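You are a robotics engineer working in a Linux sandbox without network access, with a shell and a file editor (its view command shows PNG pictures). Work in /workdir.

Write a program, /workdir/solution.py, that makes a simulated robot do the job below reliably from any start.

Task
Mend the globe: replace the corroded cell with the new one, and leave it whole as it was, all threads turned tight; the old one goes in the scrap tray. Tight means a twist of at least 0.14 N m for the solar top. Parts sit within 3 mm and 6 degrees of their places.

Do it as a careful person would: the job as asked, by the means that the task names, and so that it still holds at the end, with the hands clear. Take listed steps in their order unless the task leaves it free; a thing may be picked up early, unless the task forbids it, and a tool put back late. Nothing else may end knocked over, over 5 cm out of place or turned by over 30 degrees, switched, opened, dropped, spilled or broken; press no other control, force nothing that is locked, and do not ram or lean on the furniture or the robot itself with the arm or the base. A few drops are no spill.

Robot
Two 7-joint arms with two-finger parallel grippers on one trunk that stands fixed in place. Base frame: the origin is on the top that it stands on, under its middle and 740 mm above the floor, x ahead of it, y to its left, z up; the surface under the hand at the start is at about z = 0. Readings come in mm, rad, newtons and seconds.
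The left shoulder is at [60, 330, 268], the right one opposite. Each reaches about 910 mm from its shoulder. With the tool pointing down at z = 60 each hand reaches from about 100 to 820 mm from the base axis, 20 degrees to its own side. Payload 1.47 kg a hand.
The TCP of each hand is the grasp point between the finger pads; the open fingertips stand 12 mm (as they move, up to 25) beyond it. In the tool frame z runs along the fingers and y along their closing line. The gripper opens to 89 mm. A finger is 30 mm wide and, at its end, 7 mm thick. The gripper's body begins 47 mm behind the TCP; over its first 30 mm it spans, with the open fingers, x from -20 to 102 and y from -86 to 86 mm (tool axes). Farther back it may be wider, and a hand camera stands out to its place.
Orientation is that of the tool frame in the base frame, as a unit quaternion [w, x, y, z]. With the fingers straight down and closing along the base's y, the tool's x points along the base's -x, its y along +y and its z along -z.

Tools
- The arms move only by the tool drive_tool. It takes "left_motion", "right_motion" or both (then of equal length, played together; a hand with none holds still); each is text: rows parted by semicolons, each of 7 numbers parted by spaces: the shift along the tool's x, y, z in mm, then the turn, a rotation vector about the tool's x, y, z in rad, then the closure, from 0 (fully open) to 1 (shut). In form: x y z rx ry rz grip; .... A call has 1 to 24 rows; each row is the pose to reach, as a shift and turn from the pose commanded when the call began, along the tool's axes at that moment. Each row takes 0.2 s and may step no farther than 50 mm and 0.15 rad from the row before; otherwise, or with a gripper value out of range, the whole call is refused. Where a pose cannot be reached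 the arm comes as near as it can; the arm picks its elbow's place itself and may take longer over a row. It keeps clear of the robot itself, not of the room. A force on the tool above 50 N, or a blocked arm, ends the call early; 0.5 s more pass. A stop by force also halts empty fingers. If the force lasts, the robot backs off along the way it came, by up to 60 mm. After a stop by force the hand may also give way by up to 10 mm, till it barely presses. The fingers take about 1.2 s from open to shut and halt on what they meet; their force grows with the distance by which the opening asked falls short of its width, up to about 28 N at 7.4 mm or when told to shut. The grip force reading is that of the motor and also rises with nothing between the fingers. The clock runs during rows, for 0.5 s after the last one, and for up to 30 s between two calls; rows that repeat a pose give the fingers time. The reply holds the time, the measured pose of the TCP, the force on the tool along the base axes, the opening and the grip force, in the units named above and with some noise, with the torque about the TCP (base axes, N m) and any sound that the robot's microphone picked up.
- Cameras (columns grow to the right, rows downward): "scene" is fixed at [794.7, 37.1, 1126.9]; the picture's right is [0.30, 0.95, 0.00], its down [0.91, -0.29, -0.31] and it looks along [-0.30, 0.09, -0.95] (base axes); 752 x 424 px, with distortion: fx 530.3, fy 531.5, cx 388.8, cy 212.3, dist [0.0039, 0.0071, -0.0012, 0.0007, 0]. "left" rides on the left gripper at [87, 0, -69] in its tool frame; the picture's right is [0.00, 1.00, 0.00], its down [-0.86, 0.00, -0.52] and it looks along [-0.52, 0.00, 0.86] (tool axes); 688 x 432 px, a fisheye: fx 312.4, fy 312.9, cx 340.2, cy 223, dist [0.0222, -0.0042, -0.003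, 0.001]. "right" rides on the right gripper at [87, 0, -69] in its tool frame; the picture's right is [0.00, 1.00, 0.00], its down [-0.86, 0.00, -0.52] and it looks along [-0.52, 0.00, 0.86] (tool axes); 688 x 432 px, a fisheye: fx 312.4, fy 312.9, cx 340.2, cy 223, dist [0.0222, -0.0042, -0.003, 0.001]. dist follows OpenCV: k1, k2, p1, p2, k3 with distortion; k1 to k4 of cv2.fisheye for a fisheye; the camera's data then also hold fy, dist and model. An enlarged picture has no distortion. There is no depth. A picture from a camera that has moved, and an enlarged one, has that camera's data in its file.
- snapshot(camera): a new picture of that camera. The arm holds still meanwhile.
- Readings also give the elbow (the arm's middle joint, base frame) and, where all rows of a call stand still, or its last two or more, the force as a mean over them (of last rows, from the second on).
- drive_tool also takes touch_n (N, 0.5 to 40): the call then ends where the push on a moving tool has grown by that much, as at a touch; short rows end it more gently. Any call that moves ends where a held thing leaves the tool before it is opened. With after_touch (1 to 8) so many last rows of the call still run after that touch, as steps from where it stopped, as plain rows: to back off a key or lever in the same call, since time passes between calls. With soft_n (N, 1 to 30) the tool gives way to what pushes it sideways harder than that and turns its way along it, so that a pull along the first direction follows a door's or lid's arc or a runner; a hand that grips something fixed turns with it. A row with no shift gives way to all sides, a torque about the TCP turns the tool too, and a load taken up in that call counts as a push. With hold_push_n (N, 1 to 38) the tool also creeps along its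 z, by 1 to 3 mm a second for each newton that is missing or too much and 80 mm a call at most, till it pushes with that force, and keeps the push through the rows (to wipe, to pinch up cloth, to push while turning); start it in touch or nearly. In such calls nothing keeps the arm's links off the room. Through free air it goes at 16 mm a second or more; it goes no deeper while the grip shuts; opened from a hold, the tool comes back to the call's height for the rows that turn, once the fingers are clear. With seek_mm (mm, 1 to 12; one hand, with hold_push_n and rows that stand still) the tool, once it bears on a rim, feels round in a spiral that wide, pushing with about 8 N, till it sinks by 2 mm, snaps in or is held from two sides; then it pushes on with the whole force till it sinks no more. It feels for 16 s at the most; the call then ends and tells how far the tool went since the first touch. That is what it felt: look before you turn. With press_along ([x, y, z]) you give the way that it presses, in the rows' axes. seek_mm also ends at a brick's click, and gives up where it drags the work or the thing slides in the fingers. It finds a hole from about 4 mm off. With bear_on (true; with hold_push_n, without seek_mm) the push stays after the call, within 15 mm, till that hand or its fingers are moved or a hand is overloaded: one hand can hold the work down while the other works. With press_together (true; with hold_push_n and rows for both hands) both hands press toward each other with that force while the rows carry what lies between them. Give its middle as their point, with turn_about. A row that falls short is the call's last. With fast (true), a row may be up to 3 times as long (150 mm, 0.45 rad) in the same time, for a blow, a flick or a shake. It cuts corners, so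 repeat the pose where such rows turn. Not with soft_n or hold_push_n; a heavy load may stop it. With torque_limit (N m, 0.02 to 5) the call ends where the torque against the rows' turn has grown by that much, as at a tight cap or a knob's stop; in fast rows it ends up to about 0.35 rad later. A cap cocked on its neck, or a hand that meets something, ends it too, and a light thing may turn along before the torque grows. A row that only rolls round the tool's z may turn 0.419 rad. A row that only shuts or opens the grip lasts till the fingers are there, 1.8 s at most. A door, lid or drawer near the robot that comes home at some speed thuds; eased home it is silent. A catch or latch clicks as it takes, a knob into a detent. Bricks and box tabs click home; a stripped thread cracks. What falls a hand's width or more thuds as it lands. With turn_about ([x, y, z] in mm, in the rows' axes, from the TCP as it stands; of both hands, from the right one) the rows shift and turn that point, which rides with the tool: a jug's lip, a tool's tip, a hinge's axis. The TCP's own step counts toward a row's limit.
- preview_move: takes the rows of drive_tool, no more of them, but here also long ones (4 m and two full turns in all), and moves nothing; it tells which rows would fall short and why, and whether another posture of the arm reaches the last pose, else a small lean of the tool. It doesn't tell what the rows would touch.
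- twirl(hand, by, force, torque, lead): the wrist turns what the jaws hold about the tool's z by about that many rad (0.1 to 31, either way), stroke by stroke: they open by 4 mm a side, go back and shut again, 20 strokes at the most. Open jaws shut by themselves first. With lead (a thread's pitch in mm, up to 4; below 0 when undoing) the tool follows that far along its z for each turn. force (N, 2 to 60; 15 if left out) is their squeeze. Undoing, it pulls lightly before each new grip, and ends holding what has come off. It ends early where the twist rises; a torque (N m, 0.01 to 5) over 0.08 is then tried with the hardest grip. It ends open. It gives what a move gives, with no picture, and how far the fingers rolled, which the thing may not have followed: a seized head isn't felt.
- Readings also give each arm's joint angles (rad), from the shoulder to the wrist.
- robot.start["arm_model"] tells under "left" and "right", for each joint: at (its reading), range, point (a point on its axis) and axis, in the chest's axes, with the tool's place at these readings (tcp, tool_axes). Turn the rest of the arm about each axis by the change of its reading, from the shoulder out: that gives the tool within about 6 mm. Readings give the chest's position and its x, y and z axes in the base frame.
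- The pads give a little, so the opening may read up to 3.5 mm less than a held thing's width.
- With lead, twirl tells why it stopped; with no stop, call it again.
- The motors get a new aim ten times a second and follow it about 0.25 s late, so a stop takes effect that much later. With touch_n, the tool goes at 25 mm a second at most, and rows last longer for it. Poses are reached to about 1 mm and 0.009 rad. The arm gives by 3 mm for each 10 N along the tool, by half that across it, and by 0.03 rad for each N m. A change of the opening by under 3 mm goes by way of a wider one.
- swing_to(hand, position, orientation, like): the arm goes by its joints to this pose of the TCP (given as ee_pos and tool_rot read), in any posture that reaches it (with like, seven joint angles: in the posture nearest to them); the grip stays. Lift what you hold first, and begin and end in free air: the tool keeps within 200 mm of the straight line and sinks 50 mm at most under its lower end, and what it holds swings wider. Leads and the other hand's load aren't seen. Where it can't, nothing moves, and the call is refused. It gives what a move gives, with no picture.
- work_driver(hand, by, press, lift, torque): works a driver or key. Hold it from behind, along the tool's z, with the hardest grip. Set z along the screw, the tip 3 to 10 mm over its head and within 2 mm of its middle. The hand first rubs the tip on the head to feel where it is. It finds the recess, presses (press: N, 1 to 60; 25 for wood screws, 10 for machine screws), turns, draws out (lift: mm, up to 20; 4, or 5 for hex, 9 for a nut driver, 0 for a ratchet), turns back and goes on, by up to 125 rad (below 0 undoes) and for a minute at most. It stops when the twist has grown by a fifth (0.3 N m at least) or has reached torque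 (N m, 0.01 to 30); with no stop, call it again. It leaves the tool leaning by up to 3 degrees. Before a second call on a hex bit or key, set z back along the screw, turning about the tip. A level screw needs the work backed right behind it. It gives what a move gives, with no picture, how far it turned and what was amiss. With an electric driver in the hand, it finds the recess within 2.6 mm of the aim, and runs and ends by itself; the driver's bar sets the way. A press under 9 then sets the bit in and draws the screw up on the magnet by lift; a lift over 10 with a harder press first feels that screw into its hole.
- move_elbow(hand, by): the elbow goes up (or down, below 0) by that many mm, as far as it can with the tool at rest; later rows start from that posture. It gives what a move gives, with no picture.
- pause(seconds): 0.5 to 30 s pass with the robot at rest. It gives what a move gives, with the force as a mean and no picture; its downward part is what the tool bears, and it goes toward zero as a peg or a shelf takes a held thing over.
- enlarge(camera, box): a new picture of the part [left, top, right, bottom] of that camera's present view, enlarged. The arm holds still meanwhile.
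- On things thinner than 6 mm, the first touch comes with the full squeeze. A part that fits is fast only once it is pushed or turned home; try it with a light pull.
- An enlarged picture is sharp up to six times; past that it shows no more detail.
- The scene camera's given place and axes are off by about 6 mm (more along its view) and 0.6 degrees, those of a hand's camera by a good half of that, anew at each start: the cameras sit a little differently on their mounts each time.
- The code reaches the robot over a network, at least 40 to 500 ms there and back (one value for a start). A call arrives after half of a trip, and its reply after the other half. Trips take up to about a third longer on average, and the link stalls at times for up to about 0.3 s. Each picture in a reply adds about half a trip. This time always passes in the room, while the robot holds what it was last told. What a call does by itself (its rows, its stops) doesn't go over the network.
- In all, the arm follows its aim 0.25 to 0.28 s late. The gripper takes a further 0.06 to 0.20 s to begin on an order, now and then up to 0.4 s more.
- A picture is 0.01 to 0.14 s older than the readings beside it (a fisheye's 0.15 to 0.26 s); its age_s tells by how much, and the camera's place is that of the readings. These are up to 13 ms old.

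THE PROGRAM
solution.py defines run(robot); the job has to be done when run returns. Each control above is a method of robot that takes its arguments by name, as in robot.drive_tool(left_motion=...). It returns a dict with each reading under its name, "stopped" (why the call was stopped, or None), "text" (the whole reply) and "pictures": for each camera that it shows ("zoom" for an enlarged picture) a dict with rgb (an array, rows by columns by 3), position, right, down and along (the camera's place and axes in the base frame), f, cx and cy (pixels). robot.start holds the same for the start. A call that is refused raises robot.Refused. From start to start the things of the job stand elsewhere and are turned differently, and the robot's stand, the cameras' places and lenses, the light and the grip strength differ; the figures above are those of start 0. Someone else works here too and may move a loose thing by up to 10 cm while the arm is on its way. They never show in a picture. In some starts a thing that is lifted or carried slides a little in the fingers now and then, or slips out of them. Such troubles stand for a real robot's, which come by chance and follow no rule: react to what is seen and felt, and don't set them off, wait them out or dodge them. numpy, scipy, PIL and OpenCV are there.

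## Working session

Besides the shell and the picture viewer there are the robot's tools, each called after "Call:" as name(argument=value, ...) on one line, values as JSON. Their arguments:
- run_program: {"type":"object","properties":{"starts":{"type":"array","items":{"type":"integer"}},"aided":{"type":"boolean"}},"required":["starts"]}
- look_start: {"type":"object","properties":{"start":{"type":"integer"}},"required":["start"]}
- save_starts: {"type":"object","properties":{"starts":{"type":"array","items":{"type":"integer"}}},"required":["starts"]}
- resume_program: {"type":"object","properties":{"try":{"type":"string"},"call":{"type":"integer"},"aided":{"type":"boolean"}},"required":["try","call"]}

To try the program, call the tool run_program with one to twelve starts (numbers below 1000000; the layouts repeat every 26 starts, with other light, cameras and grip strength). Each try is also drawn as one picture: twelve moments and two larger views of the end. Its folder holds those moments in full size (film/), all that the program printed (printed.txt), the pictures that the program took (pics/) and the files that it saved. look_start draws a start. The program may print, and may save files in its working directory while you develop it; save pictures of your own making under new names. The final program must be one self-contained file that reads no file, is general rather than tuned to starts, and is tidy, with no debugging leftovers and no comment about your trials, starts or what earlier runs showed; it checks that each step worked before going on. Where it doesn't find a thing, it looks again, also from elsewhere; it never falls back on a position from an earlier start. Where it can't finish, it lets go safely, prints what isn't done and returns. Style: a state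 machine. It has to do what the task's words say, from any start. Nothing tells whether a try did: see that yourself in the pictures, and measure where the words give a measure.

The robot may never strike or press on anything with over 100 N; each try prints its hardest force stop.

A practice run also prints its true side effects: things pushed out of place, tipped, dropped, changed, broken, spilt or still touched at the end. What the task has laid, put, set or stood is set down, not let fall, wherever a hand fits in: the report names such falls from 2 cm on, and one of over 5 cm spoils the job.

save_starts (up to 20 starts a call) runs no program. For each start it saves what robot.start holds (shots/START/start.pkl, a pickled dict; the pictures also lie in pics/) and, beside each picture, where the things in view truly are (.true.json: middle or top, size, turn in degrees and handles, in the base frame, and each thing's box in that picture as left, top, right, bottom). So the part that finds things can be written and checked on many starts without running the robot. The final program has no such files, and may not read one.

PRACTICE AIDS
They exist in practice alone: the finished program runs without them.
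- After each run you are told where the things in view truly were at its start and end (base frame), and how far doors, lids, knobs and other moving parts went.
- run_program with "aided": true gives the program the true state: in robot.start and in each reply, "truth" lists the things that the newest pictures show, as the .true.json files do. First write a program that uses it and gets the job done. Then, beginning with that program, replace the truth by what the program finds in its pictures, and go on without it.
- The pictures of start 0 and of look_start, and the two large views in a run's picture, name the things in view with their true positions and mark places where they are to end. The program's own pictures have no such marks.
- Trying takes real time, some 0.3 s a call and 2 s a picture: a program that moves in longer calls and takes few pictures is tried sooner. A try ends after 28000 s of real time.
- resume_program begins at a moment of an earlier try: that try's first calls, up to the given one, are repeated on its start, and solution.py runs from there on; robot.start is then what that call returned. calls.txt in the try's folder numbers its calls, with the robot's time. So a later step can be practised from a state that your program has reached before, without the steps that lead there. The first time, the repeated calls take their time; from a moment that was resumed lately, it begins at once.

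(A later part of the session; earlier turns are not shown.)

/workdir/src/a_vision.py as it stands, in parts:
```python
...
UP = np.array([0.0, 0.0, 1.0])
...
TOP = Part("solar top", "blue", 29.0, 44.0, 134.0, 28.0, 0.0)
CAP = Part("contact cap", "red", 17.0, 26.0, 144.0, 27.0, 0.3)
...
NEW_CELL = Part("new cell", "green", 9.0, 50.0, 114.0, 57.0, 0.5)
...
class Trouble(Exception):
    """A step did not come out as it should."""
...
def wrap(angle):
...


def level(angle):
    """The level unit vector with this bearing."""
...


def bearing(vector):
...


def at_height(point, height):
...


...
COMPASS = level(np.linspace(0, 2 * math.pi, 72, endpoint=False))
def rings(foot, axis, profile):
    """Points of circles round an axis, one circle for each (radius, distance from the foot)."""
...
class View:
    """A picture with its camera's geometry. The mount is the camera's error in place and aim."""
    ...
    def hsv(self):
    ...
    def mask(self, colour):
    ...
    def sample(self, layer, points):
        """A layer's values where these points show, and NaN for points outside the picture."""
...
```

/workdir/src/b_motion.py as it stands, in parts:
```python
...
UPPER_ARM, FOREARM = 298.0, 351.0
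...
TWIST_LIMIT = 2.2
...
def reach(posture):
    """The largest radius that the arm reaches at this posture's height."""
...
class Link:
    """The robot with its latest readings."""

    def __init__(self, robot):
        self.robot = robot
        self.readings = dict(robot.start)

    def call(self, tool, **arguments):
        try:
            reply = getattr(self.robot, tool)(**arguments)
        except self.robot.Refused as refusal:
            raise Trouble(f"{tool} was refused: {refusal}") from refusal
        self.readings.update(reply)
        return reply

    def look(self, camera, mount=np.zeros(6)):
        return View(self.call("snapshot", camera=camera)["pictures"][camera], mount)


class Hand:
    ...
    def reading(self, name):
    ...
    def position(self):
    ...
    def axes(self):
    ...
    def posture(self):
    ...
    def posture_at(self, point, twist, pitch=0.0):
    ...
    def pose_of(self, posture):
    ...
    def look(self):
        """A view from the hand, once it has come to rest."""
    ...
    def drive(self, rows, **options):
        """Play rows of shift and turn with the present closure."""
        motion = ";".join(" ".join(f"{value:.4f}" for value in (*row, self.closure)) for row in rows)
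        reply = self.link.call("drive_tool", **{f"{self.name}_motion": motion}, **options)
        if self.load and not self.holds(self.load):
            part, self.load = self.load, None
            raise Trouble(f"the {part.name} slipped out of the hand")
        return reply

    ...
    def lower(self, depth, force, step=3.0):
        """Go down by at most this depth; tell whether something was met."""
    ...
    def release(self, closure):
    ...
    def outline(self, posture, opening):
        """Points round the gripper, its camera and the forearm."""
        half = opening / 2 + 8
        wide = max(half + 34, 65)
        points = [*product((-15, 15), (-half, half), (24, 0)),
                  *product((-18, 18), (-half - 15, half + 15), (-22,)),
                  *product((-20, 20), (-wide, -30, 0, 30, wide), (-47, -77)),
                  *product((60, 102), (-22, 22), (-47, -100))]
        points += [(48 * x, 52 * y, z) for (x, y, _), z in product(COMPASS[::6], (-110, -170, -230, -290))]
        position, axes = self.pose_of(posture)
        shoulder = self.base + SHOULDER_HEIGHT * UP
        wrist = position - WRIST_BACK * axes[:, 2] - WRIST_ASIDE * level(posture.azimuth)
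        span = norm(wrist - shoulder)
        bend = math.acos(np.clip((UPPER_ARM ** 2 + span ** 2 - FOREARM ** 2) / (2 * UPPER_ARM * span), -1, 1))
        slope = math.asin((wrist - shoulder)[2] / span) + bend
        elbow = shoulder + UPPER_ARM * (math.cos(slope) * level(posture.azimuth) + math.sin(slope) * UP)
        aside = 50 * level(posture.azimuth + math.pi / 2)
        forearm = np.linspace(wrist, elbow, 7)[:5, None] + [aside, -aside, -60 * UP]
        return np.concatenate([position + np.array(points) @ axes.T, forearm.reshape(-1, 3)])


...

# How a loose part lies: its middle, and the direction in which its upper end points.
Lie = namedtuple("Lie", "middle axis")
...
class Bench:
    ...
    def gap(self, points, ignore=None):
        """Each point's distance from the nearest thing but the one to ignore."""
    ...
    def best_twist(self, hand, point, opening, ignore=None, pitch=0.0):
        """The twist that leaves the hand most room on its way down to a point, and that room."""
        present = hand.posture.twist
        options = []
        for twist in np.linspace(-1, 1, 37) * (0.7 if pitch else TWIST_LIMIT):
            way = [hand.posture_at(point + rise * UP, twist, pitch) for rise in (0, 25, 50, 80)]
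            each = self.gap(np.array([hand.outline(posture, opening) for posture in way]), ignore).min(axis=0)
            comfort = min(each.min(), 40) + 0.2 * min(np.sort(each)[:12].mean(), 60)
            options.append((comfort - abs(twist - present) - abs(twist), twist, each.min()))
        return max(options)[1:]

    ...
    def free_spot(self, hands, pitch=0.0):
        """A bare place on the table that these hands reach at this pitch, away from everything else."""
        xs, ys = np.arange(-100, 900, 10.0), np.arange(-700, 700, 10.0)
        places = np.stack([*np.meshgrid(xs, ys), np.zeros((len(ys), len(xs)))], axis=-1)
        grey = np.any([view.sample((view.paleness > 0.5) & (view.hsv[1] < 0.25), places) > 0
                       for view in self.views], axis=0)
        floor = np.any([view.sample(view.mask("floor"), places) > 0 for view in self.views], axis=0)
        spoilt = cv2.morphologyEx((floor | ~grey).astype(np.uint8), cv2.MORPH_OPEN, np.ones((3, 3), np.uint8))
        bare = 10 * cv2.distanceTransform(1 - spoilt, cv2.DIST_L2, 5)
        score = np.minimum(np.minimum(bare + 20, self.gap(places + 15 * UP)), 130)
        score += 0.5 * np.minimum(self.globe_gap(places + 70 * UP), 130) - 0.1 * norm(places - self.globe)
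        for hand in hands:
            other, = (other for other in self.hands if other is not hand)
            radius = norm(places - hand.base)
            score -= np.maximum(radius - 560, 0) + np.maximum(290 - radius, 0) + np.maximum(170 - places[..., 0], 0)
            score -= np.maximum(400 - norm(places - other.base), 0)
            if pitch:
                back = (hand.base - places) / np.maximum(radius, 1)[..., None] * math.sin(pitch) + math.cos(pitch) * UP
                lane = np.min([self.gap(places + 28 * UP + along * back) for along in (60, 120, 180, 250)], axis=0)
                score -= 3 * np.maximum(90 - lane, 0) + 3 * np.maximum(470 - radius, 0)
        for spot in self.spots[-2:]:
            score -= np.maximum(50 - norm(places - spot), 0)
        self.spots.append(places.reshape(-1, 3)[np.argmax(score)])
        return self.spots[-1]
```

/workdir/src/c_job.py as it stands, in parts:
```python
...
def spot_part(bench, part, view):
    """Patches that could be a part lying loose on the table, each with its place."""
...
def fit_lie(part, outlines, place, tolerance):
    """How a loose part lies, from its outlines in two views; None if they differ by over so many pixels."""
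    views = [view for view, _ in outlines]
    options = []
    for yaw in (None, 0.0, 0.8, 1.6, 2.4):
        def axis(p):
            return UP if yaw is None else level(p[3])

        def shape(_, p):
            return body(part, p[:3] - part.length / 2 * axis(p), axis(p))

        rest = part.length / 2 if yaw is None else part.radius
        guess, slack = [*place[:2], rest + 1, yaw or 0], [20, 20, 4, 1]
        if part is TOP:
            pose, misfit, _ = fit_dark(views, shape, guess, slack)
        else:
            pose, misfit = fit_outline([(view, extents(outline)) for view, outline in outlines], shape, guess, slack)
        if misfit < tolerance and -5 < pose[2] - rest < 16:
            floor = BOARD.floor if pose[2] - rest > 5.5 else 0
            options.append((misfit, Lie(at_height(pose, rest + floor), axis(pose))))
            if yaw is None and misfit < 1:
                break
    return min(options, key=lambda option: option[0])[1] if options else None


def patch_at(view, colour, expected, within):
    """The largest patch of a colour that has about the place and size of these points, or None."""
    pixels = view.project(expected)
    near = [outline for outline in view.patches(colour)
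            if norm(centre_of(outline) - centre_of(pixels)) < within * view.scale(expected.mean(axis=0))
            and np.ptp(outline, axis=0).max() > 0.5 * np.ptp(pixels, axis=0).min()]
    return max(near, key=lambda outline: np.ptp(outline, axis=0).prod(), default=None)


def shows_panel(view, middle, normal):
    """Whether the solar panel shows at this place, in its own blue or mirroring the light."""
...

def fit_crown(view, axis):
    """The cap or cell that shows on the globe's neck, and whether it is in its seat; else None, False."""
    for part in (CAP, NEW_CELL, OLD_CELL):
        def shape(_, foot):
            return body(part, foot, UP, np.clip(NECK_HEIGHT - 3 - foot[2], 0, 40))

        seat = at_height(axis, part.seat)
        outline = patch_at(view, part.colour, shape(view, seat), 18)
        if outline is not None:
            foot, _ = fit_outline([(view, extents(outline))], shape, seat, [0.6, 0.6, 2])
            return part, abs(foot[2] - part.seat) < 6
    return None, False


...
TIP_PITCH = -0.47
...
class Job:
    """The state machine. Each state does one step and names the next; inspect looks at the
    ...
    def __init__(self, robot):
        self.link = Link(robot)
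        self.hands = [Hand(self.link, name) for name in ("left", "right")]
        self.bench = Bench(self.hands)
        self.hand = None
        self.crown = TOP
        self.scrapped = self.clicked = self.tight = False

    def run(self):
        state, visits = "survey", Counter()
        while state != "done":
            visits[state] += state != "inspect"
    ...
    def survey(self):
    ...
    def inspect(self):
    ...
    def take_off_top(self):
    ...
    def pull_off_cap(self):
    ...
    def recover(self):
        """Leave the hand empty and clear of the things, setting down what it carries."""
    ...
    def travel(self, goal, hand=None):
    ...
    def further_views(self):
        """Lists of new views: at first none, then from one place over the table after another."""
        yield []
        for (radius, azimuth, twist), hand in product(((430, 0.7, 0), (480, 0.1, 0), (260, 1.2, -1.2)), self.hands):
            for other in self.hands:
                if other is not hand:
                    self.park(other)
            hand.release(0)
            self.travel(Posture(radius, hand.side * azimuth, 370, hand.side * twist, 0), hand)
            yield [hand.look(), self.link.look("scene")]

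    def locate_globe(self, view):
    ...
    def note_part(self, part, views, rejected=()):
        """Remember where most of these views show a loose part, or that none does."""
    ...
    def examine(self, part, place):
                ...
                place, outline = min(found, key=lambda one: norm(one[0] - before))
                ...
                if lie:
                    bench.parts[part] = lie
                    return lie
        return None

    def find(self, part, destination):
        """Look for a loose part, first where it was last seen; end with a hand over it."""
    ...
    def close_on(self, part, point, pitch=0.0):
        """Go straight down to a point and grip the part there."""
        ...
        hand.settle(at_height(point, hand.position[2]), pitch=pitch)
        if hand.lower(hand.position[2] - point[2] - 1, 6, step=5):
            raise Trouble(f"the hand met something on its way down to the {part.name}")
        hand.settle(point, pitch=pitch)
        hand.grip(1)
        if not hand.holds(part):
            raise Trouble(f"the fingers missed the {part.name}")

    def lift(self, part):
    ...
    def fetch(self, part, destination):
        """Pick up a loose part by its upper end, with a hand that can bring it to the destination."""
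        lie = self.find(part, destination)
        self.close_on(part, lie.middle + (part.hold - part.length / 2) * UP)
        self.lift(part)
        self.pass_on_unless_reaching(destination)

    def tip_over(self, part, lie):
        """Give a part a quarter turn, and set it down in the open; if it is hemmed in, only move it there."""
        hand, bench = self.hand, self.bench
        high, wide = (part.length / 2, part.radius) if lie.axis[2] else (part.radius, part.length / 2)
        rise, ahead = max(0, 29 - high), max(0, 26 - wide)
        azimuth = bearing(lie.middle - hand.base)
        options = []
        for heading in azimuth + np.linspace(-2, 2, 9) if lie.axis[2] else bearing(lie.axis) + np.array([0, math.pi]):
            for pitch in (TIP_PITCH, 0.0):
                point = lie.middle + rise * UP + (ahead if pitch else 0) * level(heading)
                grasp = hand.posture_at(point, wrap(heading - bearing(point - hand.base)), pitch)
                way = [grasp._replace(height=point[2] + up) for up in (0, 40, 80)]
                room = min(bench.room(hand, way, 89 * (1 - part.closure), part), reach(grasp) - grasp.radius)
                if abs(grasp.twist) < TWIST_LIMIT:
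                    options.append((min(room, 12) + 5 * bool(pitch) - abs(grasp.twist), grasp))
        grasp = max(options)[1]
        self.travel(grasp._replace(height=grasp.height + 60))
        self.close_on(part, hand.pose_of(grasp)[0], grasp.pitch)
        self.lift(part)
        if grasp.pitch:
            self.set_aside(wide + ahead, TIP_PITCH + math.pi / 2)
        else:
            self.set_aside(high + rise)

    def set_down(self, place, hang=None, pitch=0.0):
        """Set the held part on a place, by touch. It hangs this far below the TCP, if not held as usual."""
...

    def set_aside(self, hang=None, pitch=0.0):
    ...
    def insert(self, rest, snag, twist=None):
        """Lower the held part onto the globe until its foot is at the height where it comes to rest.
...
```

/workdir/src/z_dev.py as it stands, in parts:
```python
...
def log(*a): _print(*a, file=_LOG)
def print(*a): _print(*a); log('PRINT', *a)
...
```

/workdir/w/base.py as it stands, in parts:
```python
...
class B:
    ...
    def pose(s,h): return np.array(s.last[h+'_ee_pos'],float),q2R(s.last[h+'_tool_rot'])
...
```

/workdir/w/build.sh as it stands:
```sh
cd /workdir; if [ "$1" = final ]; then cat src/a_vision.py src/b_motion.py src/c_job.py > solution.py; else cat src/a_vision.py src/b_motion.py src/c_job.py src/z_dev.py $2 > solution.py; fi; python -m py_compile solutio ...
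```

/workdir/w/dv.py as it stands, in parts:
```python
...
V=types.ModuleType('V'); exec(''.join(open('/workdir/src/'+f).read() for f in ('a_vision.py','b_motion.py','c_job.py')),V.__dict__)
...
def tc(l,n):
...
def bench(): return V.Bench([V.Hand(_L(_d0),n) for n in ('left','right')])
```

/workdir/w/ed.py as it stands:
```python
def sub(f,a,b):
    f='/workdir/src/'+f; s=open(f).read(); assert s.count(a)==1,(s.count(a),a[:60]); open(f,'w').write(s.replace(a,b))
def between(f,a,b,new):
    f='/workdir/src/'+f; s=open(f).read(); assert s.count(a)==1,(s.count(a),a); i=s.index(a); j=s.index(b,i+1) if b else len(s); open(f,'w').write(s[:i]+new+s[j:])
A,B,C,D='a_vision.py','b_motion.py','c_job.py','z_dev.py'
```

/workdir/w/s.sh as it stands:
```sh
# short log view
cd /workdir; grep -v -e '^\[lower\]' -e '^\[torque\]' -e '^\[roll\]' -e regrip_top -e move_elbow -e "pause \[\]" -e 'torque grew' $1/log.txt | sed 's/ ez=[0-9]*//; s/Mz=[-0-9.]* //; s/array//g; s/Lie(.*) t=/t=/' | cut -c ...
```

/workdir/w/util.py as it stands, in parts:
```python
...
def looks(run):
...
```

View /tmp/m1.png

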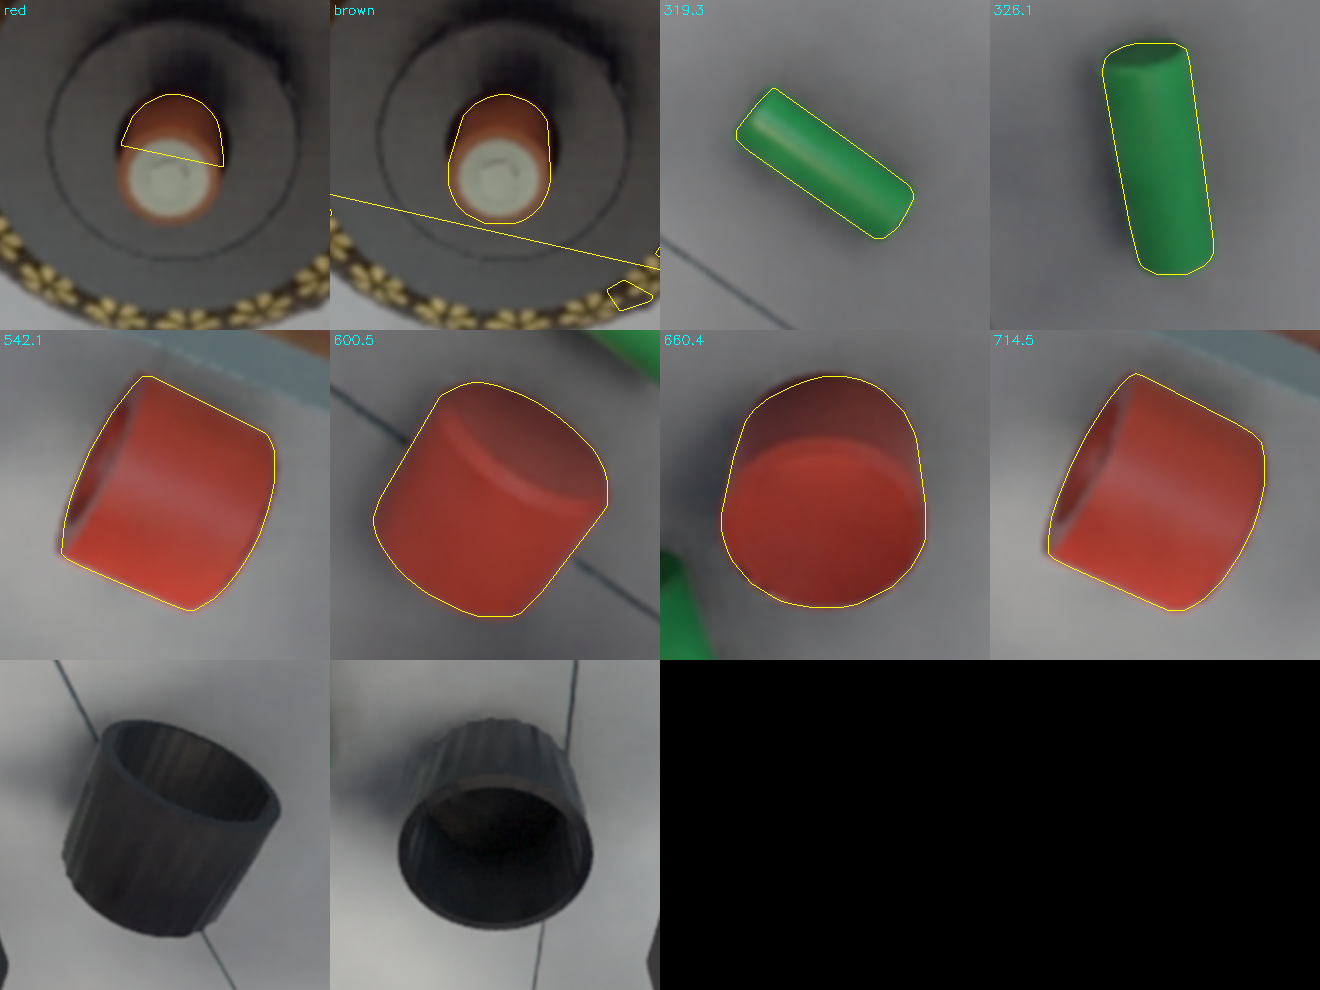

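```bash
cd /workdir && cat > /tmp/v2.py <<'EOF'
import sys; sys.path.insert(0,'w')
from dv import *
b=bench(); L=looks('runs/017_start10')
E=[l for l in L if 'examine' in l['who']]
fo=V.fit_outline
def f(*a):
    r=fo(*a); print('   ',r); return r
V.fit_outline=f
for i in (2,4):
    S=[]
    for l in E[i:i+2]:
        v=V.View(l['pic'],l['mount']); c=tc(l,'new cell'); F=V.spot_part(b,V.NEW_CELL,v); print(l['time'],[p for p,_ in F],l['now']['right_ee_pos']); S.append((v,F[0][1]))
    print(V.fit_lie(V.NEW_CELL,S,F[0][0],1.8))
for l in L:
    if l['time']>500 and l['cam']=='right': print(l['time'],l['now']['right_joint angles'])
EOF
python /tmp/v2.py
```

```text
319.3 [array([508.45,  41.75,  20.  ])] [499.7, 39.7, 172.1]
326.1 [array([509.35,  46.56,  20.  ])] [509.7, 41.7, 113.3]
    (array([517.01,  48.88,  32.37,   0.  ]), np.float64(4.119406327880171))
    (array([502.1 ,  41.39,   2.55,   0.82]), np.float64(0.9707823977039247))
    (array([502.1 ,  41.39,   2.55,   0.82]), np.float64(0.9678135278915221))
    (array([502.1 ,  41.4 ,   2.53,   0.82]), np.float64(0.9484116126152387))
    (array([502.73,  43.74,   5.76,   2.38]), np.float64(11.706271511727333))
None
332.9 [array([508.72,  42.21,  20.  ])] [508.6, 48.0, 171.2]
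339.6 [array([509.32,  46.57,  20.  ])] [508.0, 43.0, 112.1]
    (array([517.03,  49.79,  33.26,   0.  ]), np.float64(3.9960776663229964))
    (array([501.58,  41.16,   2.16,   0.82]), np.float64(0.8469049133249698))
    (array([501.58,  41.16,   2.17,   0.82]), np.float64(0.8461338514167736))
    (array([501.58,  41.16,   2.14,   0.82]), np.float64(0.8183299591916899))
    (array([501.56,  41.16,   2.11,   0.83]), np.float64(0.7929562686428184))
None
535.4 [1.29, 0.236, -1.115, 2.171, 0.276, 0.881, -0.393]
542.1 [1.229, 0.506, -1.052, 2.133, 0.602, 0.841, 0.183]
588.3 [1.133, 0.433, -0.501, 1.782, 0.236, 0.99, -0.344]
593.9 [1.197, 0.435, -0.49, 1.777, 0.246, 0.988, -0.11]
600.5 [1.274, 0.56, -0.581, 1.813, 0.384, 0.881, 0.602]
653.7 [1.332, 0.742, -0.92, 1.538, 0.621, 1.173, 0.436]
660.4 [1.169, 0.801, -0.695, 1.499, 0.562, 1.049, -0.318]
708.1 [2.553, -0.166, -2.323, 2.162, -0.148, 0.874, -0.082]
714.5 [2.637, -0.346, -2.379, 2.171, -0.356, 0.747, 0.869]
721.3 [2.625, -0.159, -2.136, 2.201, -0.178, 0.86, 0.675]
727.9 [2.723, -0.33, -2.239, 2.229, -0.384, 0.744, 1.618]
774.8 [0.681, 0.393, -0.204, 1.785, 0.099, 0.979, 0.731]
782.0 [0.483, 0.443, 0.049, 1.7, -0.026, 0.998, -0.66]
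788.5 [0.599, 0.522, -0.098, 1.765, 0.066, 0.855, 0.075]
835.6 [0.433, 1.042, 0.466, 0.759, 2.733, -1.41, -2.412]
842.4 [0.297, 1.147, 0.822, 0.913, 2.384, -1.332, -3.033]
```

```bash
cd /workdir && cat > /tmp/e1.py <<'EOF'
import sys; sys.path.insert(0,'w')
from ed import *
sub(C,'-5 < pose[2] - rest < 16','-11 < pose[2] - rest < 16')
sub(C,'''            and np.ptp(outline, axis=0).max() > 0.5 * np.ptp(pixels, axis=0).min()]''','''            and 0.7 * np.ptp(pixels, axis=0).min() < np.ptp(outline, axis=0).max() < 1.5 * np.ptp(pixels, axis=0).max()]''')
sub(C,'''def fit_crown(''','''def on_its_head(part, view, middle):
    """Whether a standing part shows its lower end, which is hollow, or plain green on the new cell."""
    end = middle + part.length / 2 * UP
    inner, rim = rings(end, UP, [(2, 0), (4.5, 0)]), rings(end, UP, [(part.radius - 3.5, 0)])
    if part is CAP:
        return np.nanmedian(view.sample(view.hsv[2], inner)) < 0.72 * np.nanmedian(view.sample(view.hsv[2], rim))
    if part is TOP:
        return not shows_panel(view, end, UP)
    return part is NEW_CELL and (view.sample(view.mask(part.colour), inner) > 0).mean() > 0.8


def fit_crown(''')
sub(B,'''# How a loose part lies: its middle, and the direction in which its upper end points.''','''# How a loose part lies: its middle, and the direction in which its upper end points, as far as is known.''')
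sub(B,'''        for twist in np.linspace(-1, 1, 37) * (0.7 if pitch else TWIST_LIMIT):
''','''        for twist in SIDEWAYS if pitch else np.linspace(-TWIST_LIMIT, TWIST_LIMIT, 37):
''')
sub(B,'''GIVE =''','''SIDEWAYS = (-1.5, -1.2, 1.2, 1.5)  # twists at which the hand can be laid nearly level with the wrist bent
GIVE =''')
sub(B,'''        elbow = shoulder + UPPER_ARM * (math.cos(slope) * level(posture.azimuth) + math.sin(slope) * UP)
''','''        elbow = shoulder + UPPER_ARM * (math.cos(slope) * level(bearing(wrist - shoulder)) + math.sin(slope) * UP)
''')
sub(B,'''        score = np.minimum(np.minimum(bare + 20, self.gap(places + 15 * UP)), 130)
''','''        score = np.minimum(np.minimum(bare, self.gap(places + 15 * UP)), 130) - 5 * np.maximum(70 - bare, 0)
''')
between(B,'''            if pitch:
                back =''','        for spot in self.spots','''            if pitch:
                azimuth = np.arctan2(*(places - hand.base).T[1::-1]).T
                backs = [math.cos(pitch) * UP - math.sin(pitch) * level(azimuth + twist) for twist in SIDEWAYS]
                lanes = [[self.gap(places + 28 * UP + far * back) for far in (60, 120, 180, 250)] for back in backs]
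                score -= 2 * np.maximum(90 - np.min(lanes, axis=1).max(axis=0), 0) + np.maximum(380 - radius, 0)
''')
sub(C,'''        if hand.lower(hand.position[2] - point[2] - 1, 6, step=5):
            raise Trouble(f"the hand met something on its way down to the {part.name}")
''','''        if hand.lower(hand.position[2] - point[2] - 1, 6, step=5):
            if hand.position[2] > point[2] + 8:
                raise Trouble(f"the hand met something on its way down to the {part.name}")
            point = at_height(point, hand.position[2] + 2)
''')
sub(C,'''        lie = self.find(part, destination)
        self.close_on(part, lie.middle''','''        lie = self.find(part, destination)
        for _ in range(5):
            if lie.axis[2] <= 0:
                self.tip_over(part, lie)
                lie = self.find(part, destination)
        if lie.axis[2] <= 0:
            raise Trouble(f"the {part.name} can't be stood upright")
        self.close_on(part, lie.middle''')
between(C,'    def tip_over(','    def set_down(','''    def tip_over(self, part, lie):
        """Give a fallen part a quarter turn and set it down in the open; if it is hemmed in, only move it there."""
        hand, bench = self.hand, self.bench
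        high, wide = (part.length / 2, part.radius) if lie.axis[2] else (part.radius, part.length / 2)
        rise, ahead = max(0, 29 - high), max(0, 26 - wide)
        headings = COMPASS[::6] if lie.axis[2] else (lie.axis, -lie.axis)
        options = []
        for heading, pitch in product(headings, (TIP_PITCH, 0.0)):
            point = lie.middle + rise * UP + (ahead if pitch else 0) * heading
            grasp = hand.posture_at(point, wrap(bearing(heading) - bearing(point - hand.base)), pitch)
            way = [grasp._replace(height=point[2] + up) for up in (0, 40, 80)]
            room = min(bench.room(hand, way, 89 * (1 - part.closure), part), reach(way[-1]) - grasp.radius)
            if abs(grasp.twist) < TWIST_LIMIT:
                merit = (8 + 2 * heading @ lie.axis) * bool(pitch) - abs(abs(grasp.twist) - 1.2)
                options.append((min(room, 15) + merit, grasp))
        grasp = max(options)[1]
        self.travel(grasp._replace(height=grasp.height + 60))
        self.close_on(part, hand.pose_of(grasp)[0], grasp.pitch)
        self.lift(part)
        self.set_aside(*((wide + ahead, TIP_PITCH + math.pi / 2) if grasp.pitch else (high + rise, 0.0)))
        if grasp.pitch and lie.axis[2]:
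            bench.parts[part] = bench.parts[part]._replace(axis=np.cross(UP, hand.axes[:, 1]) * [1, 1, 0])

''')
sub(C,'''        hand.release(0)
        for _ in range(5):
            grasp''','''        hand.release(0)
        known = bench.parts[part].axis
        for _ in range(5):
            grasp''')
sub(C,'''                if lie:
                    bench.parts[part] = lie
                    return lie
''','''                if lie:
                    if not lie.axis[2]:
                        self.link.fallen.add(part)
                    inverted = lie.axis[2] and part in self.link.fallen and on_its_head(part, view, lie.middle)
                    bench.parts[part] = lie._replace(axis=-lie.axis) if inverted or lie.axis @ known < 0 else lie
                    return bench.parts[part]
''')
sub(C,'known = bench.parts[part].axis\n','known = bench.parts[part].axis * [1, 1, 0]\n')
sub(B,'''    """The robot with its latest readings."""
''','''    """The robot with its latest readings, and the parts that have fallen."""
''')
sub(B,'''        self.readings = dict(robot.start)
''','''        self.readings = dict(robot.start)
        self.fallen = set()
''')
sub(B,'''            part, self.load = self.load, None
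''','''            part, self.load = self.load, None
            self.link.fallen.add(part)
''')
sub(C,'''        self.tight = False
        if self.crown is CAP:''','''        self.tight = False
        for part in self.link.fallen - {self.crown, *bench.parts}:
            if not self.clicked or part is TOP:
                self.note_part(part, [view, self.link.look("scene")])
        if self.crown is CAP:''')
EOF
python /tmp/e1.py; python - <<'EOF'
import numpy as np
h=np.array([1.,0,0]);U=np.array([0,0,1.]); y=np.cross(h,U); print(np.cross(U,y))
EOF
cat > w/x_tip.py <<'EOF'

def run(robot):
    job = Job(robot); _J.append(job)
    for t in robot.start.get('truth') or []: _T[t['name']] = t
    try:
        job.survey(); job.inspect(); job.take_off_top(); job.inspect(); job.pull_off_cap(); job.inspect()
        for part in (NEW_CELL, CAP, TOP):
            for i in range(5):
                try:
                    lie = job.find(part, None)
                    log('TRUE', part.name, _T[part.name]['tilt'], job.hand.reading('joint angles'))
                    if i < 4: job.tip_over(part, lie._replace(axis=-lie.axis) if i == 1 else lie)
                except Trouble as e:
                    print(part.name, i, e); job.recover(); break
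    except Exception: log(_tb.format_exc()); raise
EOF
sed -i 's/lie._replace(axis=-lie.axis) if i == 1 else lie/lie/' w/x_tip.py; sh w/build.sh dev w/x_tip.py
```

```text
[ 1.  0. -0.]
1497 solution.py
```

Call:
run_program(starts=[10,35], aided=true)

```text
start 10: the program ran to its end; ended at 909 s after 405 calls; force stops 0; side effects: globe top on the floor; picture: runs/018_start10/film.png
truly, at the start (base frame, mm): globe lantern middle [336.0, 95.0, 72.0], turned 98.0 degrees; new cell middle [464.0, 37.0, 25.0], turned 0.0 degrees; solar top middle [336.0, 95.0, 156.0], turned 98.0 degrees; scrap tray top [246.0, -89.0, 4.0], turned 48.0 degrees; cell board middle [506.0, 239.0, 12.0], turned 32.0 degrees; globe lantern leaflet middle [462.0, 494.0, 133.0], turned 52.0 degrees
truly, at the end (base frame, mm): globe lantern middle [336.0, 95.0, 72.0], turned 98.0 degrees; new cell middle [661.0, 554.0, 9.0], turned -94.0 degrees; contact cap middle [431.0, -219.0, 13.0], turned 75.0 degrees; solar top middle [258.0, -2554.0, -718.0], turned 73.0 degrees; corroded cell middle [336.0, 95.0, 139.0], turned 98.0 degrees; scrap tray top [246.0, -89.0, 4.0], turned 48.0 degrees; globe lantern leaflet middle [462.0, 494.0, 133.0], turned 52.0 degrees; scrap tray middle [246.0, -89.0, 14.0], turned 48.0 degrees; cell board middle [506.0, 239.0, 12.0], turned 32.0 degrees
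new cell 3 the fingers missed the new cell
solar top 2 the solar top slipped out of the hand

start 35: the program ran to its end; ended at 703 s after 412 calls; force stops 0; side effects: none; picture: runs/018_start35/film.png
truly, at the start (base frame, mm): globe lantern middle [376.0, 150.0, 72.0], turned 45.0 degrees; new cell middle [502.0, 25.0, 25.0], turned 157.0 degrees; solar top middle [376.0, 150.0, 156.0], turned 45.0 degrees; scrap tray top [245.0, -39.0, 4.0], turned 61.0 degrees; scrap tray middle [245.0, -39.0, 14.0], turned 61.0 degrees; globe lantern leaflet middle [474.0, 509.0, 133.0], turned 30.0 degrees; cell board middle [565.0, 205.0, 12.0], turned 37.0 degrees
truly, at the end (base frame, mm): globe lantern middle [376.0, 150.0, 72.0], turned 45.0 degrees; new cell middle [582.0, -14.0, 9.0], turned -165.0 degrees; contact cap middle [539.0, -23.0, 13.0], turned 116.0 degrees; solar top middle [409.0, -100.0, 22.0], turned 48.0 degrees; corroded cell middle [376.0, 150.0, 139.0], turned 45.0 degrees; scrap tray top [245.0, -39.0, 4.0], turned 61.0 degrees; scrap tray middle [245.0, -39.0, 14.0], turned 61.0 degrees; cell board middle [565.0, 205.0, 12.0], turned 37.0 degrees
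new cell 2 the new cell slipped out of the hand
```

```bash
cd /workdir && for s in 10 35; do sh w/s.sh runs/018_start$s 290 | sed -n '/examine. new cell/,$p' | grep -v '^.tip_over' | sed 's/F=\[[^]]*\] //; s/\[examine\] [a-z ]* \[[^]]*\] -> /EX /; s/1.1007963267948966/T/' | cut -c1-200; echo; done
```

```text
EX t=264.5 r p=[460.5  39.4 112. ] b=-1.11 w=88.6 ERR new cell [0.19 0.64 0.  ] (([464.19,  37.64,  25.  ]), ([0., 0., 1.]))
TRUE new cell 0 [ 0.17  0.46  0.64  1.89 -0.34  0.9   1.33]
[close_on] new cell [478.92  29.14  29.  ] -0.47 -> None t=287.8 r p=[479.8  29.3  29.3] b=-1.22 w=18.0 
[set_down] [520.  30.   0.] 26.0 T -> None t=313.6 r p=[519.5  29.9  87. ] b=1.49 w=44.9 
EX t=328.9 r p=[520.4  35.5 113.1] b=1.47 w=88.3 ERR new cell [ 1.01 -2.98  0.  ] (([518.01,  31.02,   9.  ]), ([-0.57,  0.82, -0.  ]))
TRUE new cell 90 [ 0.57  0.51  0.12  1.7  -0.07  0.94 -1.43]
[close_on] new cell [517.45  31.84  29.  ] -0.47 -> None t=348.6 r p=[516.6  32.6  29.4] b=1.50 w=17.7 
[set_down] [550. -10.   0.] 26.0 T -> None t=368.4 r p=[550.2 -10.2  84.8] b=1.49 w=44.5 
EX t=383.8 r p=[535.9   5.8 110.7] b=1.35 w=88.9 ERR new cell [ 0.29 -0.74  0.  ] (([540.29,   7.26,  25.  ]), ([-0., -0., -1.]))
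TRUE new cell 180 [ 0.5   0.5   0.13  1.71 -0.07  0.93 -1.3 ]
[close_on] new cell [555.01  -1.24  29.  ] -0.47 -> None t=403.8 r p=[555.3  -1.4  29.4] b=-1.11 w=18.1 
[set_down] [ 570. -100.    0.] 26.0 T -> None t=426.7 r p=[ 569.9 -101.4   88.5] b=1.50 w=44.9 
EX t=443.6 r p=[576.  -96.4 111.1] b=0.25 w=88.6 ERR new cell [-1.55 -1.39  0.  ] (([569.45, -97.39,   9.  ]), ([-0.32,  0.95, -0.  ]))
TRUE new cell 90 [ 0.43  0.44 -0.01  1.8   0.01  0.89 -0.26]
PRINT new cell 3 the fingers missed the new cell
[recover] -> None t=474.0 r p=[569.8 -96.6  87.7] b=1.46 w=26.5 
EX t=489.0 r p=[ 360.7 -238.9   81.1] b=1.34 w=88.3 ERR contact cap [ 0.67 -0.83  0.  ] (([ 360.67, -239.83,   13.  ]), ([0., 0., 1.]))
TRUE contact cap 0 [ 0.49 -0.25 -0.22  2.78 -0.09  0.61 -1.28]
[close_on] contact cap [ 360.67 -230.83   29.  ] -0.47 -> None t=504.4 r p=[ 361.  -230.7   28.9] b=1.25 w=33.3 
[set_down] [ 430. -230.    0.] 26.0 T -> None t=523.3 r p=[ 429.3 -230.4   85.5] b=1.20 w=61.8 
EX t=547.3 r p=[ 425.5 -211.4   83.1] b=-2.08 w=88.6 ERR contact cap [1.26 3.16 0.  ] (([ 426.26, -210.84,   17.  ]), ([0.13, 0.99, 0.  ]))
TRUE contact cap 90 [-0.43 -0.03  0.74  2.54  0.03  0.63  2.05]
[close_on] contact cap [ 424.62 -223.73   29.  ] -0.47 -> None t=567.7 r p=[ 424.4 -223.9   29.2] b=-1.98 w=33.6 
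[set_down] [ 380. -230.    0.] 26.0 T -> None t=595.1 r p=[ 378.8 -229.8   85. ] b=1.20 w=62.6 
EX t=611.3 r p=[ 380.4 -219.1   82. ] b=-0.12 w=88.7 ERR contact cap [-0.17 -0.15  0.  ] (([ 379.83, -220.15,   13.  ]), ([0., 0., 1.]))
TRUE contact cap 0 [ 2.54  0.28 -2.16  2.68  0.39  0.65 -0.17]
[close_on] contact cap [ 379.83 -211.15   29.  ] -0.47 -> None t=633.5 r p=[ 379.3 -210.9   28.9] b=1.22 w=34.2 
[set_down] [ 410. -180.    0.] 26.0 T -> None t=652.9 r p=[ 410.7 -178.    86.7] b=1.19 w=61.9 
EX t=671.3 r p=[ 408.8 -159.4   81.5] b=0.36 w=88.4 ERR contact cap [-0.7  1.   0. ] (([ 410.3, -162. ,   17. ]), ([-0.02,  1.  ,  0.  ]))
TRUE contact cap 90 [ 2.53  0.02 -2.08  2.52  0.03  0.63 -0.38]
[close_on] contact cap [ 410.53 -175.     29.  ] -0.47 -> None t=700.0 r p=[ 410.6 -174.4   29. ] b=-1.97 w=33.7 
[set_down] [ 430. -230.    0.] 26.0 T -> None t=724.9 r p=[ 430.5 -230.    84. ] b=1.21 w=62.3 
EX t=744.7 r p=[ 429.4 -216.9   82. ] b=-1.59 w=88.6 ERR contact cap [0.42 1.72 0.  ] (([ 431.42, -217.28,   13.  ]), ([0., 0., 1.]))
TRUE contact cap 0 [ 2.33  0.03 -2.02  2.53  0.04  0.63  1.56]
EX t=759.7 r p=[ 472.7 -120.    83. ] b=0.12 w=88.6 ERR solar top [ 0.28 -0.12  0.  ] (([ 471.28, -121.12,   22.  ]), ([0., 0., 1.]))
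TRUE solar top 0 [ 2.6  -0.39 -2.11  2.23 -0.48  0.77  0.23]
[close_on] solar top [ 471.28 -121.12   29.  ] -0.47 -> None t=784.1 r p=[ 470.9 -120.9   29.7] b=1.11 w=57.5 
[set_down] [440. -30.   0.] 29.0 T -> None t=805.5 r p=[440.2 -31.1  88.9] b=1.20 w=89.0 
EX t=820.4 r p=[437.7 -20.8  83. ] b=-1.10 w=89.0 ERR solar top [-0.29  1.65  0.  ] (([441.71, -20.35,  29.  ]), ([-0.28,  0.96,  0.  ]))
TRUE solar top 90 [ 1.23  0.32 -0.56  2.15  0.24  0.74  0.93]
[close_on] solar top [442.82 -24.19  29.  ] -0.47 -> None t=840.9 r p=[442.8 -24.3  29.2] b=-1.96 w=57.5 
[set_down] [490.  20.   0.] 26.0 T -> None t=864.5 r p=[490.6  21.2  85.1] b=1.20 w=88.8 
EX t=878.4 r p=[485.6  25.5  83.8] b=-0.61 w=88.8 ERR solar top [0.05 0.38 0.  ] (([490.05,  21.38,  22.  ]), ([0., 0., 1.]))
TRUE solar top 0 [ 1.58  0.8  -1.08  1.81  0.82  1.06  0.1 ]
[close_on] solar top [490.05  21.38  29.  ] -0.47 -> None t=895.0 r p=[491.1  21.6  29.6] b=-1.21 w=57.7 
    > 902.3 drive_tool ['heard: thud, thud', 'stopped in row 16 (right hand): the held thing left the tool; the commanded pose is now the measured one']
PRINT solar top 2 the solar top slipped out of the hand
[recover] -> None t=908.8 r p=[516.7 -78.8 254.3] b=0.22 w=26.8 

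EX t=198.5 l p=[499.   27.9 111.3] b=0.86 w=88.8 ERR new cell [-1.28  0.82  0.  ] (([500.72,  25.82,  25.  ]), ([0., 0., 1.]))
TRUE new cell 0 [ 0.39  0.35  0.23  1.95 -0.1   0.85  0.93]
[close_on] new cell [515.44  34.32  29.  ] -0.47 -> None t=213.8 l p=[516.3  34.1  29.3] b=1.10 w=17.8 
[set_down] [540. -20.   0.] 26.0 T -> None t=234.3 l p=[540.3 -20.3  85.7] b=-1.50 w=44.9 
EX t=246.4 l p=[538.3 -27.3 111.7] b=-1.34 w=88.7 ERR new cell [-0.12  2.08  0.  ] (([537.88, -20.92,   9.  ]), ([-0.54, -0.84, -0.  ]))
TRUE new cell 90 [ 0.57  0.55  0.09  1.64 -0.07  0.96 -1.3 ]
[close_on] new cell [537.34 -21.76  29.  ] -0.47 -> None t=260.5 l p=[536.9 -23.   29.6] b=-1.51 w=17.5 
[set_down] [500.  10.   0.] 26.0 T -> None t=276.7 l p=[497.5   9.2  85.4] b=-1.49 w=44.7 
EX t=288.0 l p=[487.9  -3.2 111.7] b=-0.00 w=88.6 ERR new cell [-0.77  1.13  0.  ] (([488.23,  -6.87,  25.  ]), ([-0., -0., -1.]))
TRUE new cell 180 [ 0.6   0.37  0.07  1.9  -0.03  0.87  0.02]
[close_on] new cell [502.95   1.63  29.  ] -0.47 -> None t=307.8 l p=[502.7   1.2  29.7] b=1.16 w=17.7 
    > 316.4 drive_tool ['heard: thud']
PRINT new cell 2 the new cell slipped out of the hand
    > 317.4 drive_tool ['stopped in row 2 (left hand): the held thing left the tool; the commanded pose is now the measured one']
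[recover] -> None t=320.7 l p=[570.6  -0.  248.2] b=-1.17 w=27.0 
EX t=333.0 l p=[617.8 369.9  82. ] b=-1.22 w=88.7 ERR contact cap [-0.28  2.1   0.  ] (([618.72, 372.1 ,  13.  ]), ([0., 0., 1.]))
TRUE contact cap 0 [-0.1   0.47  0.04  1.85 -0.02  0.82 -1.2 ]
[close_on] contact cap [623.22 364.31  29.  ] -0.47 -> None t=346.6 l p=[623.6 364.3  29.2] b=-1.11 w=33.4 
[set_down] [540. -20.   0.] 26.0 T -> None t=363.9 l p=[541.5 -19.1  89.6] b=-1.50 w=62.7 
EX t=378.5 l p=[523.5 -38.1  81.6] b=0.37 w=88.5 ERR contact cap [-1.16  0.74  0.  ] (([522.84, -39.26,  17.  ]), ([-0.49, -0.87, -0.  ]))
TRUE contact cap 88 [ 0.82  0.58 -0.17  1.69  0.12  0.89  0.3 ]
[close_on] contact cap [516.46 -50.58  29.  ] -0.47 -> None t=398.0 l p=[515.6 -50.5  29. ] b=-1.39 w=33.9 
[set_down] [500.  10.   0.] 26.0 T -> None t=414.0 l p=[498.9   9.4  85.9] b=-1.50 w=61.8 
EX t=426.8 l p=[492.3   0.6  80.7] b=-0.12 w=88.8 ERR contact cap [-0.81  1.21  0.  ] (([493.19,   0.21,  13.  ]), ([-0., -0., -1.]))
TRUE contact cap 180 [ 0.68  0.43 -0.03  1.92  0.02  0.79 -0.14]
[close_on] contact cap [500.98   4.71  29.  ] -0.47 -> None t=442.2 l p=[500.6   4.   28.8] b=1.16 w=33.7 
[set_down] [580.   0.   0.] 26.0 T -> None t=459.8 l p=[578.5   2.3 102.6] b=-1.20 w=62.9 
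EX t=470.3 l p=[575.7  -2.6  81.6] b=-0.00 w=88.7 ERR contact cap [-0.86  2.55 -9.  ] (([577.14, -11.45,  25.  ]), ([-0.2 , -0.98, -0.  ]))
TRUE contact cap 89 [ 0.77  0.66 -0.25  1.56  0.19  0.95 -0.12]
[close_on] contact cap [574.55 -24.19  37.  ] -0.47 -> None t=484.4 l p=[574.4 -23.9  37.2] b=-1.17 w=33.6 
[set_down] [540. -20.   0.] 26.0 T -> None t=500.9 l p=[539.7 -20.6  85.2] b=-1.50 w=62.5 
EX t=512.3 l p=[537.4 -21.3  80.9] b=0.00 w=88.6 ERR contact cap [-1.68  1.77  0.  ] (([537.32, -21.23,  13.  ]), ([0., 0., 1.]))
TRUE contact cap 0 [ 0.9   0.6  -0.32  1.68  0.24  0.91 -0.15]
EX t=522.8 l p=[408.4 -95.9  82.5] b=0.00 w=88.6 ERR solar top [0.12 0.76 0.  ] (([410.12, -97.24,  22.  ]), ([0., 0., 1.]))
TRUE solar top 0 [ 1.1   0.46 -0.24  1.88  0.14  0.82 -0.09]
[close_on] solar top [410.12 -97.24  29.  ] -0.47 -> None t=538.3 l p=[410.  -96.7  28.7] b=-1.21 w=57.1 
[set_down] [ 410. -100.    0.] 29.0 T -> None t=560.4 l p=[409.8 -99.8  87.6] b=1.50 w=88.7 
EX t=571.4 l p=[410.9 -97.3  83.6] b=1.35 w=88.7 ERR solar top [-0.93  1.3   0.  ] (([415.07, -98.7 ,  29.  ]), ([0.82, 0.58, 0.  ]))
TRUE solar top 90 [ 0.89  0.45 -0.01  1.88  0.01  0.82  1.34]
[close_on] solar top [418.33 -96.39  29.  ] -0.47 -> None t=589.2 l p=[419.1 -96.1  29. ] b=1.48 w=57.5 
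[set_down] [420. -50.   0.] 26.0 T -> None t=605.2 l p=[420.4 -48.6  85.9] b=1.50 w=88.7 
EX t=616.8 l p=[419.4 -46.5  83.6] b=0.73 w=88.7 ERR solar top [-1.24  0.49  0.  ] (([419.76, -48.51,  22.  ]), ([0., 0., 1.]))
TRUE solar top 180 [ 0.85  0.36 -0.04  2.02  0.01  0.76  0.73]
[close_on] solar top [419.76 -48.51  29.  ] -0.47 -> None t=633.8 l p=[419.8 -48.7  29. ] b=-1.28 w=57.8 
[set_down] [ 420. -150.    0.] 29.0 T -> None t=652.7 l p=[ 419.9 -149.8   90.1] b=1.20 w=88.3 
EX t=663.4 l p=[ 423.2 -151.8   84. ] b=1.11 w=88.3 ERR solar top [-1.23  0.96  0.  ] (([ 425.77, -152.04,   29.  ]), ([0.96, 0.27, 0.  ]))
TRUE solar top 90 [ 0.81  0.61  0.15  1.62 -0.11  0.93  1.18]
[close_on] solar top [ 429.62 -150.98   29.  ] -0.47 -> None t=676.4 l p=[ 429.5 -150.6   29. ] b=1.19 w=57.1 
[set_down] [ 410. -100.    0.] 26.0 T -> None t=692.5 l p=[ 408.8 -101.2   85.4] b=1.50 w=89.0 
EX t=703.1 l p=[409.6 -98.1  82.6] b=1.47 w=89.0 ERR solar top [-0.36  0.55  0.  ] (([408.64, -99.45,  22.  ]), ([0., 0., 1.]))
TRUE solar top 0 [ 0.81  0.45  0.09  1.88 -0.05  0.81  1.5 ]
```

```bash
cd /workdir && grep -n -B7 "new cell 3" runs/018_start10/log.txt | cut -c1-220; grep -B6 "new cell 2" runs/018_start35/log.txt | cut -c1-220; awk '$2>440 && $2<476' runs/018_start10/calls.txt; grep -c "left the tool" runs/*/log.txt runs/*/printed.txt 2>/dev/null | grep -v ":0"; ls runs/018_start10/film
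```

```text
50-[close_on] new cell [555.01  -1.24  29.  ] -0.47 -> None t=403.8 r p=[555.3  -1.4  29.4] b=-1.11 F=[1.1 0.1 1.8] Mz=0.01 w=18.1 ez=416 
51-[lower] 75 3 -> True t=420.2 r p=[ 570.  -100.8   27.7] b=1.50 F=[0.3 0.4 0.9] Mz=0.04 w=18.1 ez=415 
52-[set_down] [ 570. -100.    0.] 26.0 1.1007963267948966 -> None t=426.7 r p=[ 569.9 -101.4   88.5] b=1.50 F=[-0.5  0.3 -0.5] Mz=0.05 w=44.9 ez=444 
53-[tip_over] new cell Lie(middle=array([540.29,   7.26,  25.  ]), axis=array([-0., -0., -1.])) -> None t=426.7 r p=[ 569.9 -101.4   88.5] b=1.50 F=[-0.5  0.3 -0.5] Mz=0.05 w=44.9 ez=444 
54-[examine] new cell [ 570. -100.   25.] -> Lie(middle=array([569.45, -97.39,   9.  ]), axis=array([-0.32,  0.95, -0.  ])) t=443.6 r p=[576.  -96.4 111.1] b=0.25 F=[-0.4  0.1  1. ] Mz=-0.02 w=88.6 ez=510 ERR new cell [-
55-TRUE new cell 90 [ 0.43  0.44 -0.01  1.8   0.01  0.89 -0.26]
56-[lower] 60.400000000000006 6 -> False t=461.0 r p=[568.4 -96.7  31.1] b=1.47 F=[-0.3  0.1 -0.6] Mz=0.01 w=45.0 ez=467 
57:PRINT new cell 3 the fingers missed the new cell
[tip_over] new cell Lie(middle=array([537.88, -20.92,   9.  ]), axis=array([-0.54, -0.84, -0.  ])) -> None t=276.7 l p=[497.5   9.2  85.4] b=-1.49 F=[-0.6 -0.6  0. ] Mz=0.01 w=44.7 ez=455 
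[examine] new cell [500.  10.  25.] -> Lie(middle=array([488.23,  -6.87,  25.  ]), axis=array([-0., -0., -1.])) t=288.0 l p=[487.9  -3.2 111.7] b=-0.00 F=[0.2 0.  0.3] Mz=0.0 w=88.6 ez=522 ERR new cell [-0.77  1.13  0.  
TRUE new cell 180 [ 0.6   0.37  0.07  1.9  -0.03  0.87  0.02]
[lower] 57.8 6 -> False t=301.0 l p=[503.1   2.2  30.2] b=1.17 F=[0.  1.3 0.8] Mz=-0.02 w=44.6 ez=455 
[close_on] new cell [502.95   1.63  29.  ] -0.47 -> None t=307.8 l p=[502.7   1.2  29.7] b=1.16 F=[ 0.6 -0.9  0.1] Mz=0.01 w=17.7 ez=453 
    > 316.4 drive_tool ['heard: thud']
PRINT new cell 2 the new cell slipped out of the hand
194 440.5 s drive_tool
195 442.1 s drive_tool
196 443.6 s pause
197 444.2 s snapshot
198 449.6 s drive_tool
199 451.6 s drive_tool
200 453.0 s drive_tool
201 454.5 s drive_tool
202 455.9 s drive_tool
203 457.4 s drive_tool
204 461.0 s drive_tool
205 462.5 s drive_tool
206 463.9 s drive_tool
207 465.4 s drive_tool
208 467.4 s drive_tool
209 469.2 s drive_tool
210 470.4 s drive_tool
211 472.4 s drive_tool
212 474.0 s drive_tool
runs/013_start15/log.txt:1
runs/018_start10/log.txt:1
runs/018_start35/log.txt:1
00_0s.png
01_49s.png
02_78s.png
03_120s.png
04_154s.png
05_218s.png
06_277s.png
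07_401s.png
08_500s.png
09_697s.png
10_818s.png
11_909s.png
```

```bash
cd /workdir && cat > solution.py <<'EOF'
import numpy as np, cv2
def run(robot):
    ims=[]
    def show(r):
        s=robot.snapshot(camera='right'); ims.append(s['pictures']['right']['rgb'][120:400,200:480,::-1])
        t=[(t['centre'],t['yaw'],t['tilt']) for t in s.get('truth',[]) if t['name']=='new cell']
        print(r['right_ee_pos'],r['right_grip_width'],r['right_grasp_force'],r['right_force'],t)
    show(robot.start)
    for c in (0.7,0.78,0.84,1):
        show(robot.drive_tool(right_motion=f'0 0 0 0 0 0 {c}'))
    cv2.imwrite('seq.png',np.hstack(ims))
EOF
```

```text
(no output)
```

Call:
resume_program(try="018_start10", call=207, aided=true)

```text
start 10: the program ran to its end; ended at 465 s after 9 calls; force stops 0; side effects: globe cell is still touched; picture: runs/019_start10/film.png
truly, at the start (base frame, mm): globe lantern middle [336.0, 95.0, 72.0], turned 98.0 degrees; new cell middle [464.0, 37.0, 25.0], turned 0.0 degrees; solar top middle [336.0, 95.0, 156.0], turned 98.0 degrees; scrap tray top [246.0, -89.0, 4.0], turned 48.0 degrees; cell board middle [506.0, 239.0, 12.0], turned 32.0 degrees; globe lantern leaflet middle [462.0, 494.0, 133.0], turned 52.0 degrees
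truly, at the end (base frame, mm): globe lantern middle [336.0, 95.0, 72.0], turned 98.0 degrees; new cell middle [570.0, -96.0, 9.0], turned 19.0 degrees; contact cap middle [360.0, -239.0, 13.0], turned 57.0 degrees; solar top middle [470.0, -121.0, 22.0], turned 95.0 degrees; corroded cell middle [336.0, 95.0, 139.0], turned 98.0 degrees; scrap tray top [246.0, -89.0, 4.0], turned 48.0 degrees; scrap tray middle [246.0, -89.0, 14.0], turned 48.0 degrees; globe lantern leaflet middle [462.0, 494.0, 133.0], turned 52.0 degrees; cell board middle [506.0, 239.0, 12.0], turned 32.0 degrees
[568.9, -96.0, 28.4] 44.7 0.1 [0.7, 0.0, 0.5] [([568.0, -96.0, 9.0], 20.0, 90)]
[569.1, -95.9, 29.4] 27.1 0.4 [-0.6, -0.9, 1.9] [([568.0, -96.0, 9.0], 20.0, 90)]
[569.1, -95.7, 29.5] 19.1 0.9 [-1.7, -0.8, 3.5] [([570.0, -96.0, 9.0], 20.0, 90)]
[569.5, -96.0, 29.5] 17.7 9.8 [-2.0, -1.2, 3.0] [([569.0, -96.0, 9.0], 19.0, 90)]
[569.7, -95.7, 29.4] 17.7 26.8 [-2.0, -0.5, 2.8] [([570.0, -96.0, 9.0], 19.0, 90)]
```

```bash
cd /workdir && sed -i 's/for c in (0.7,0.78,0.84,1)/for c in (1,1)/' solution.py
```

```text
(no output)
```

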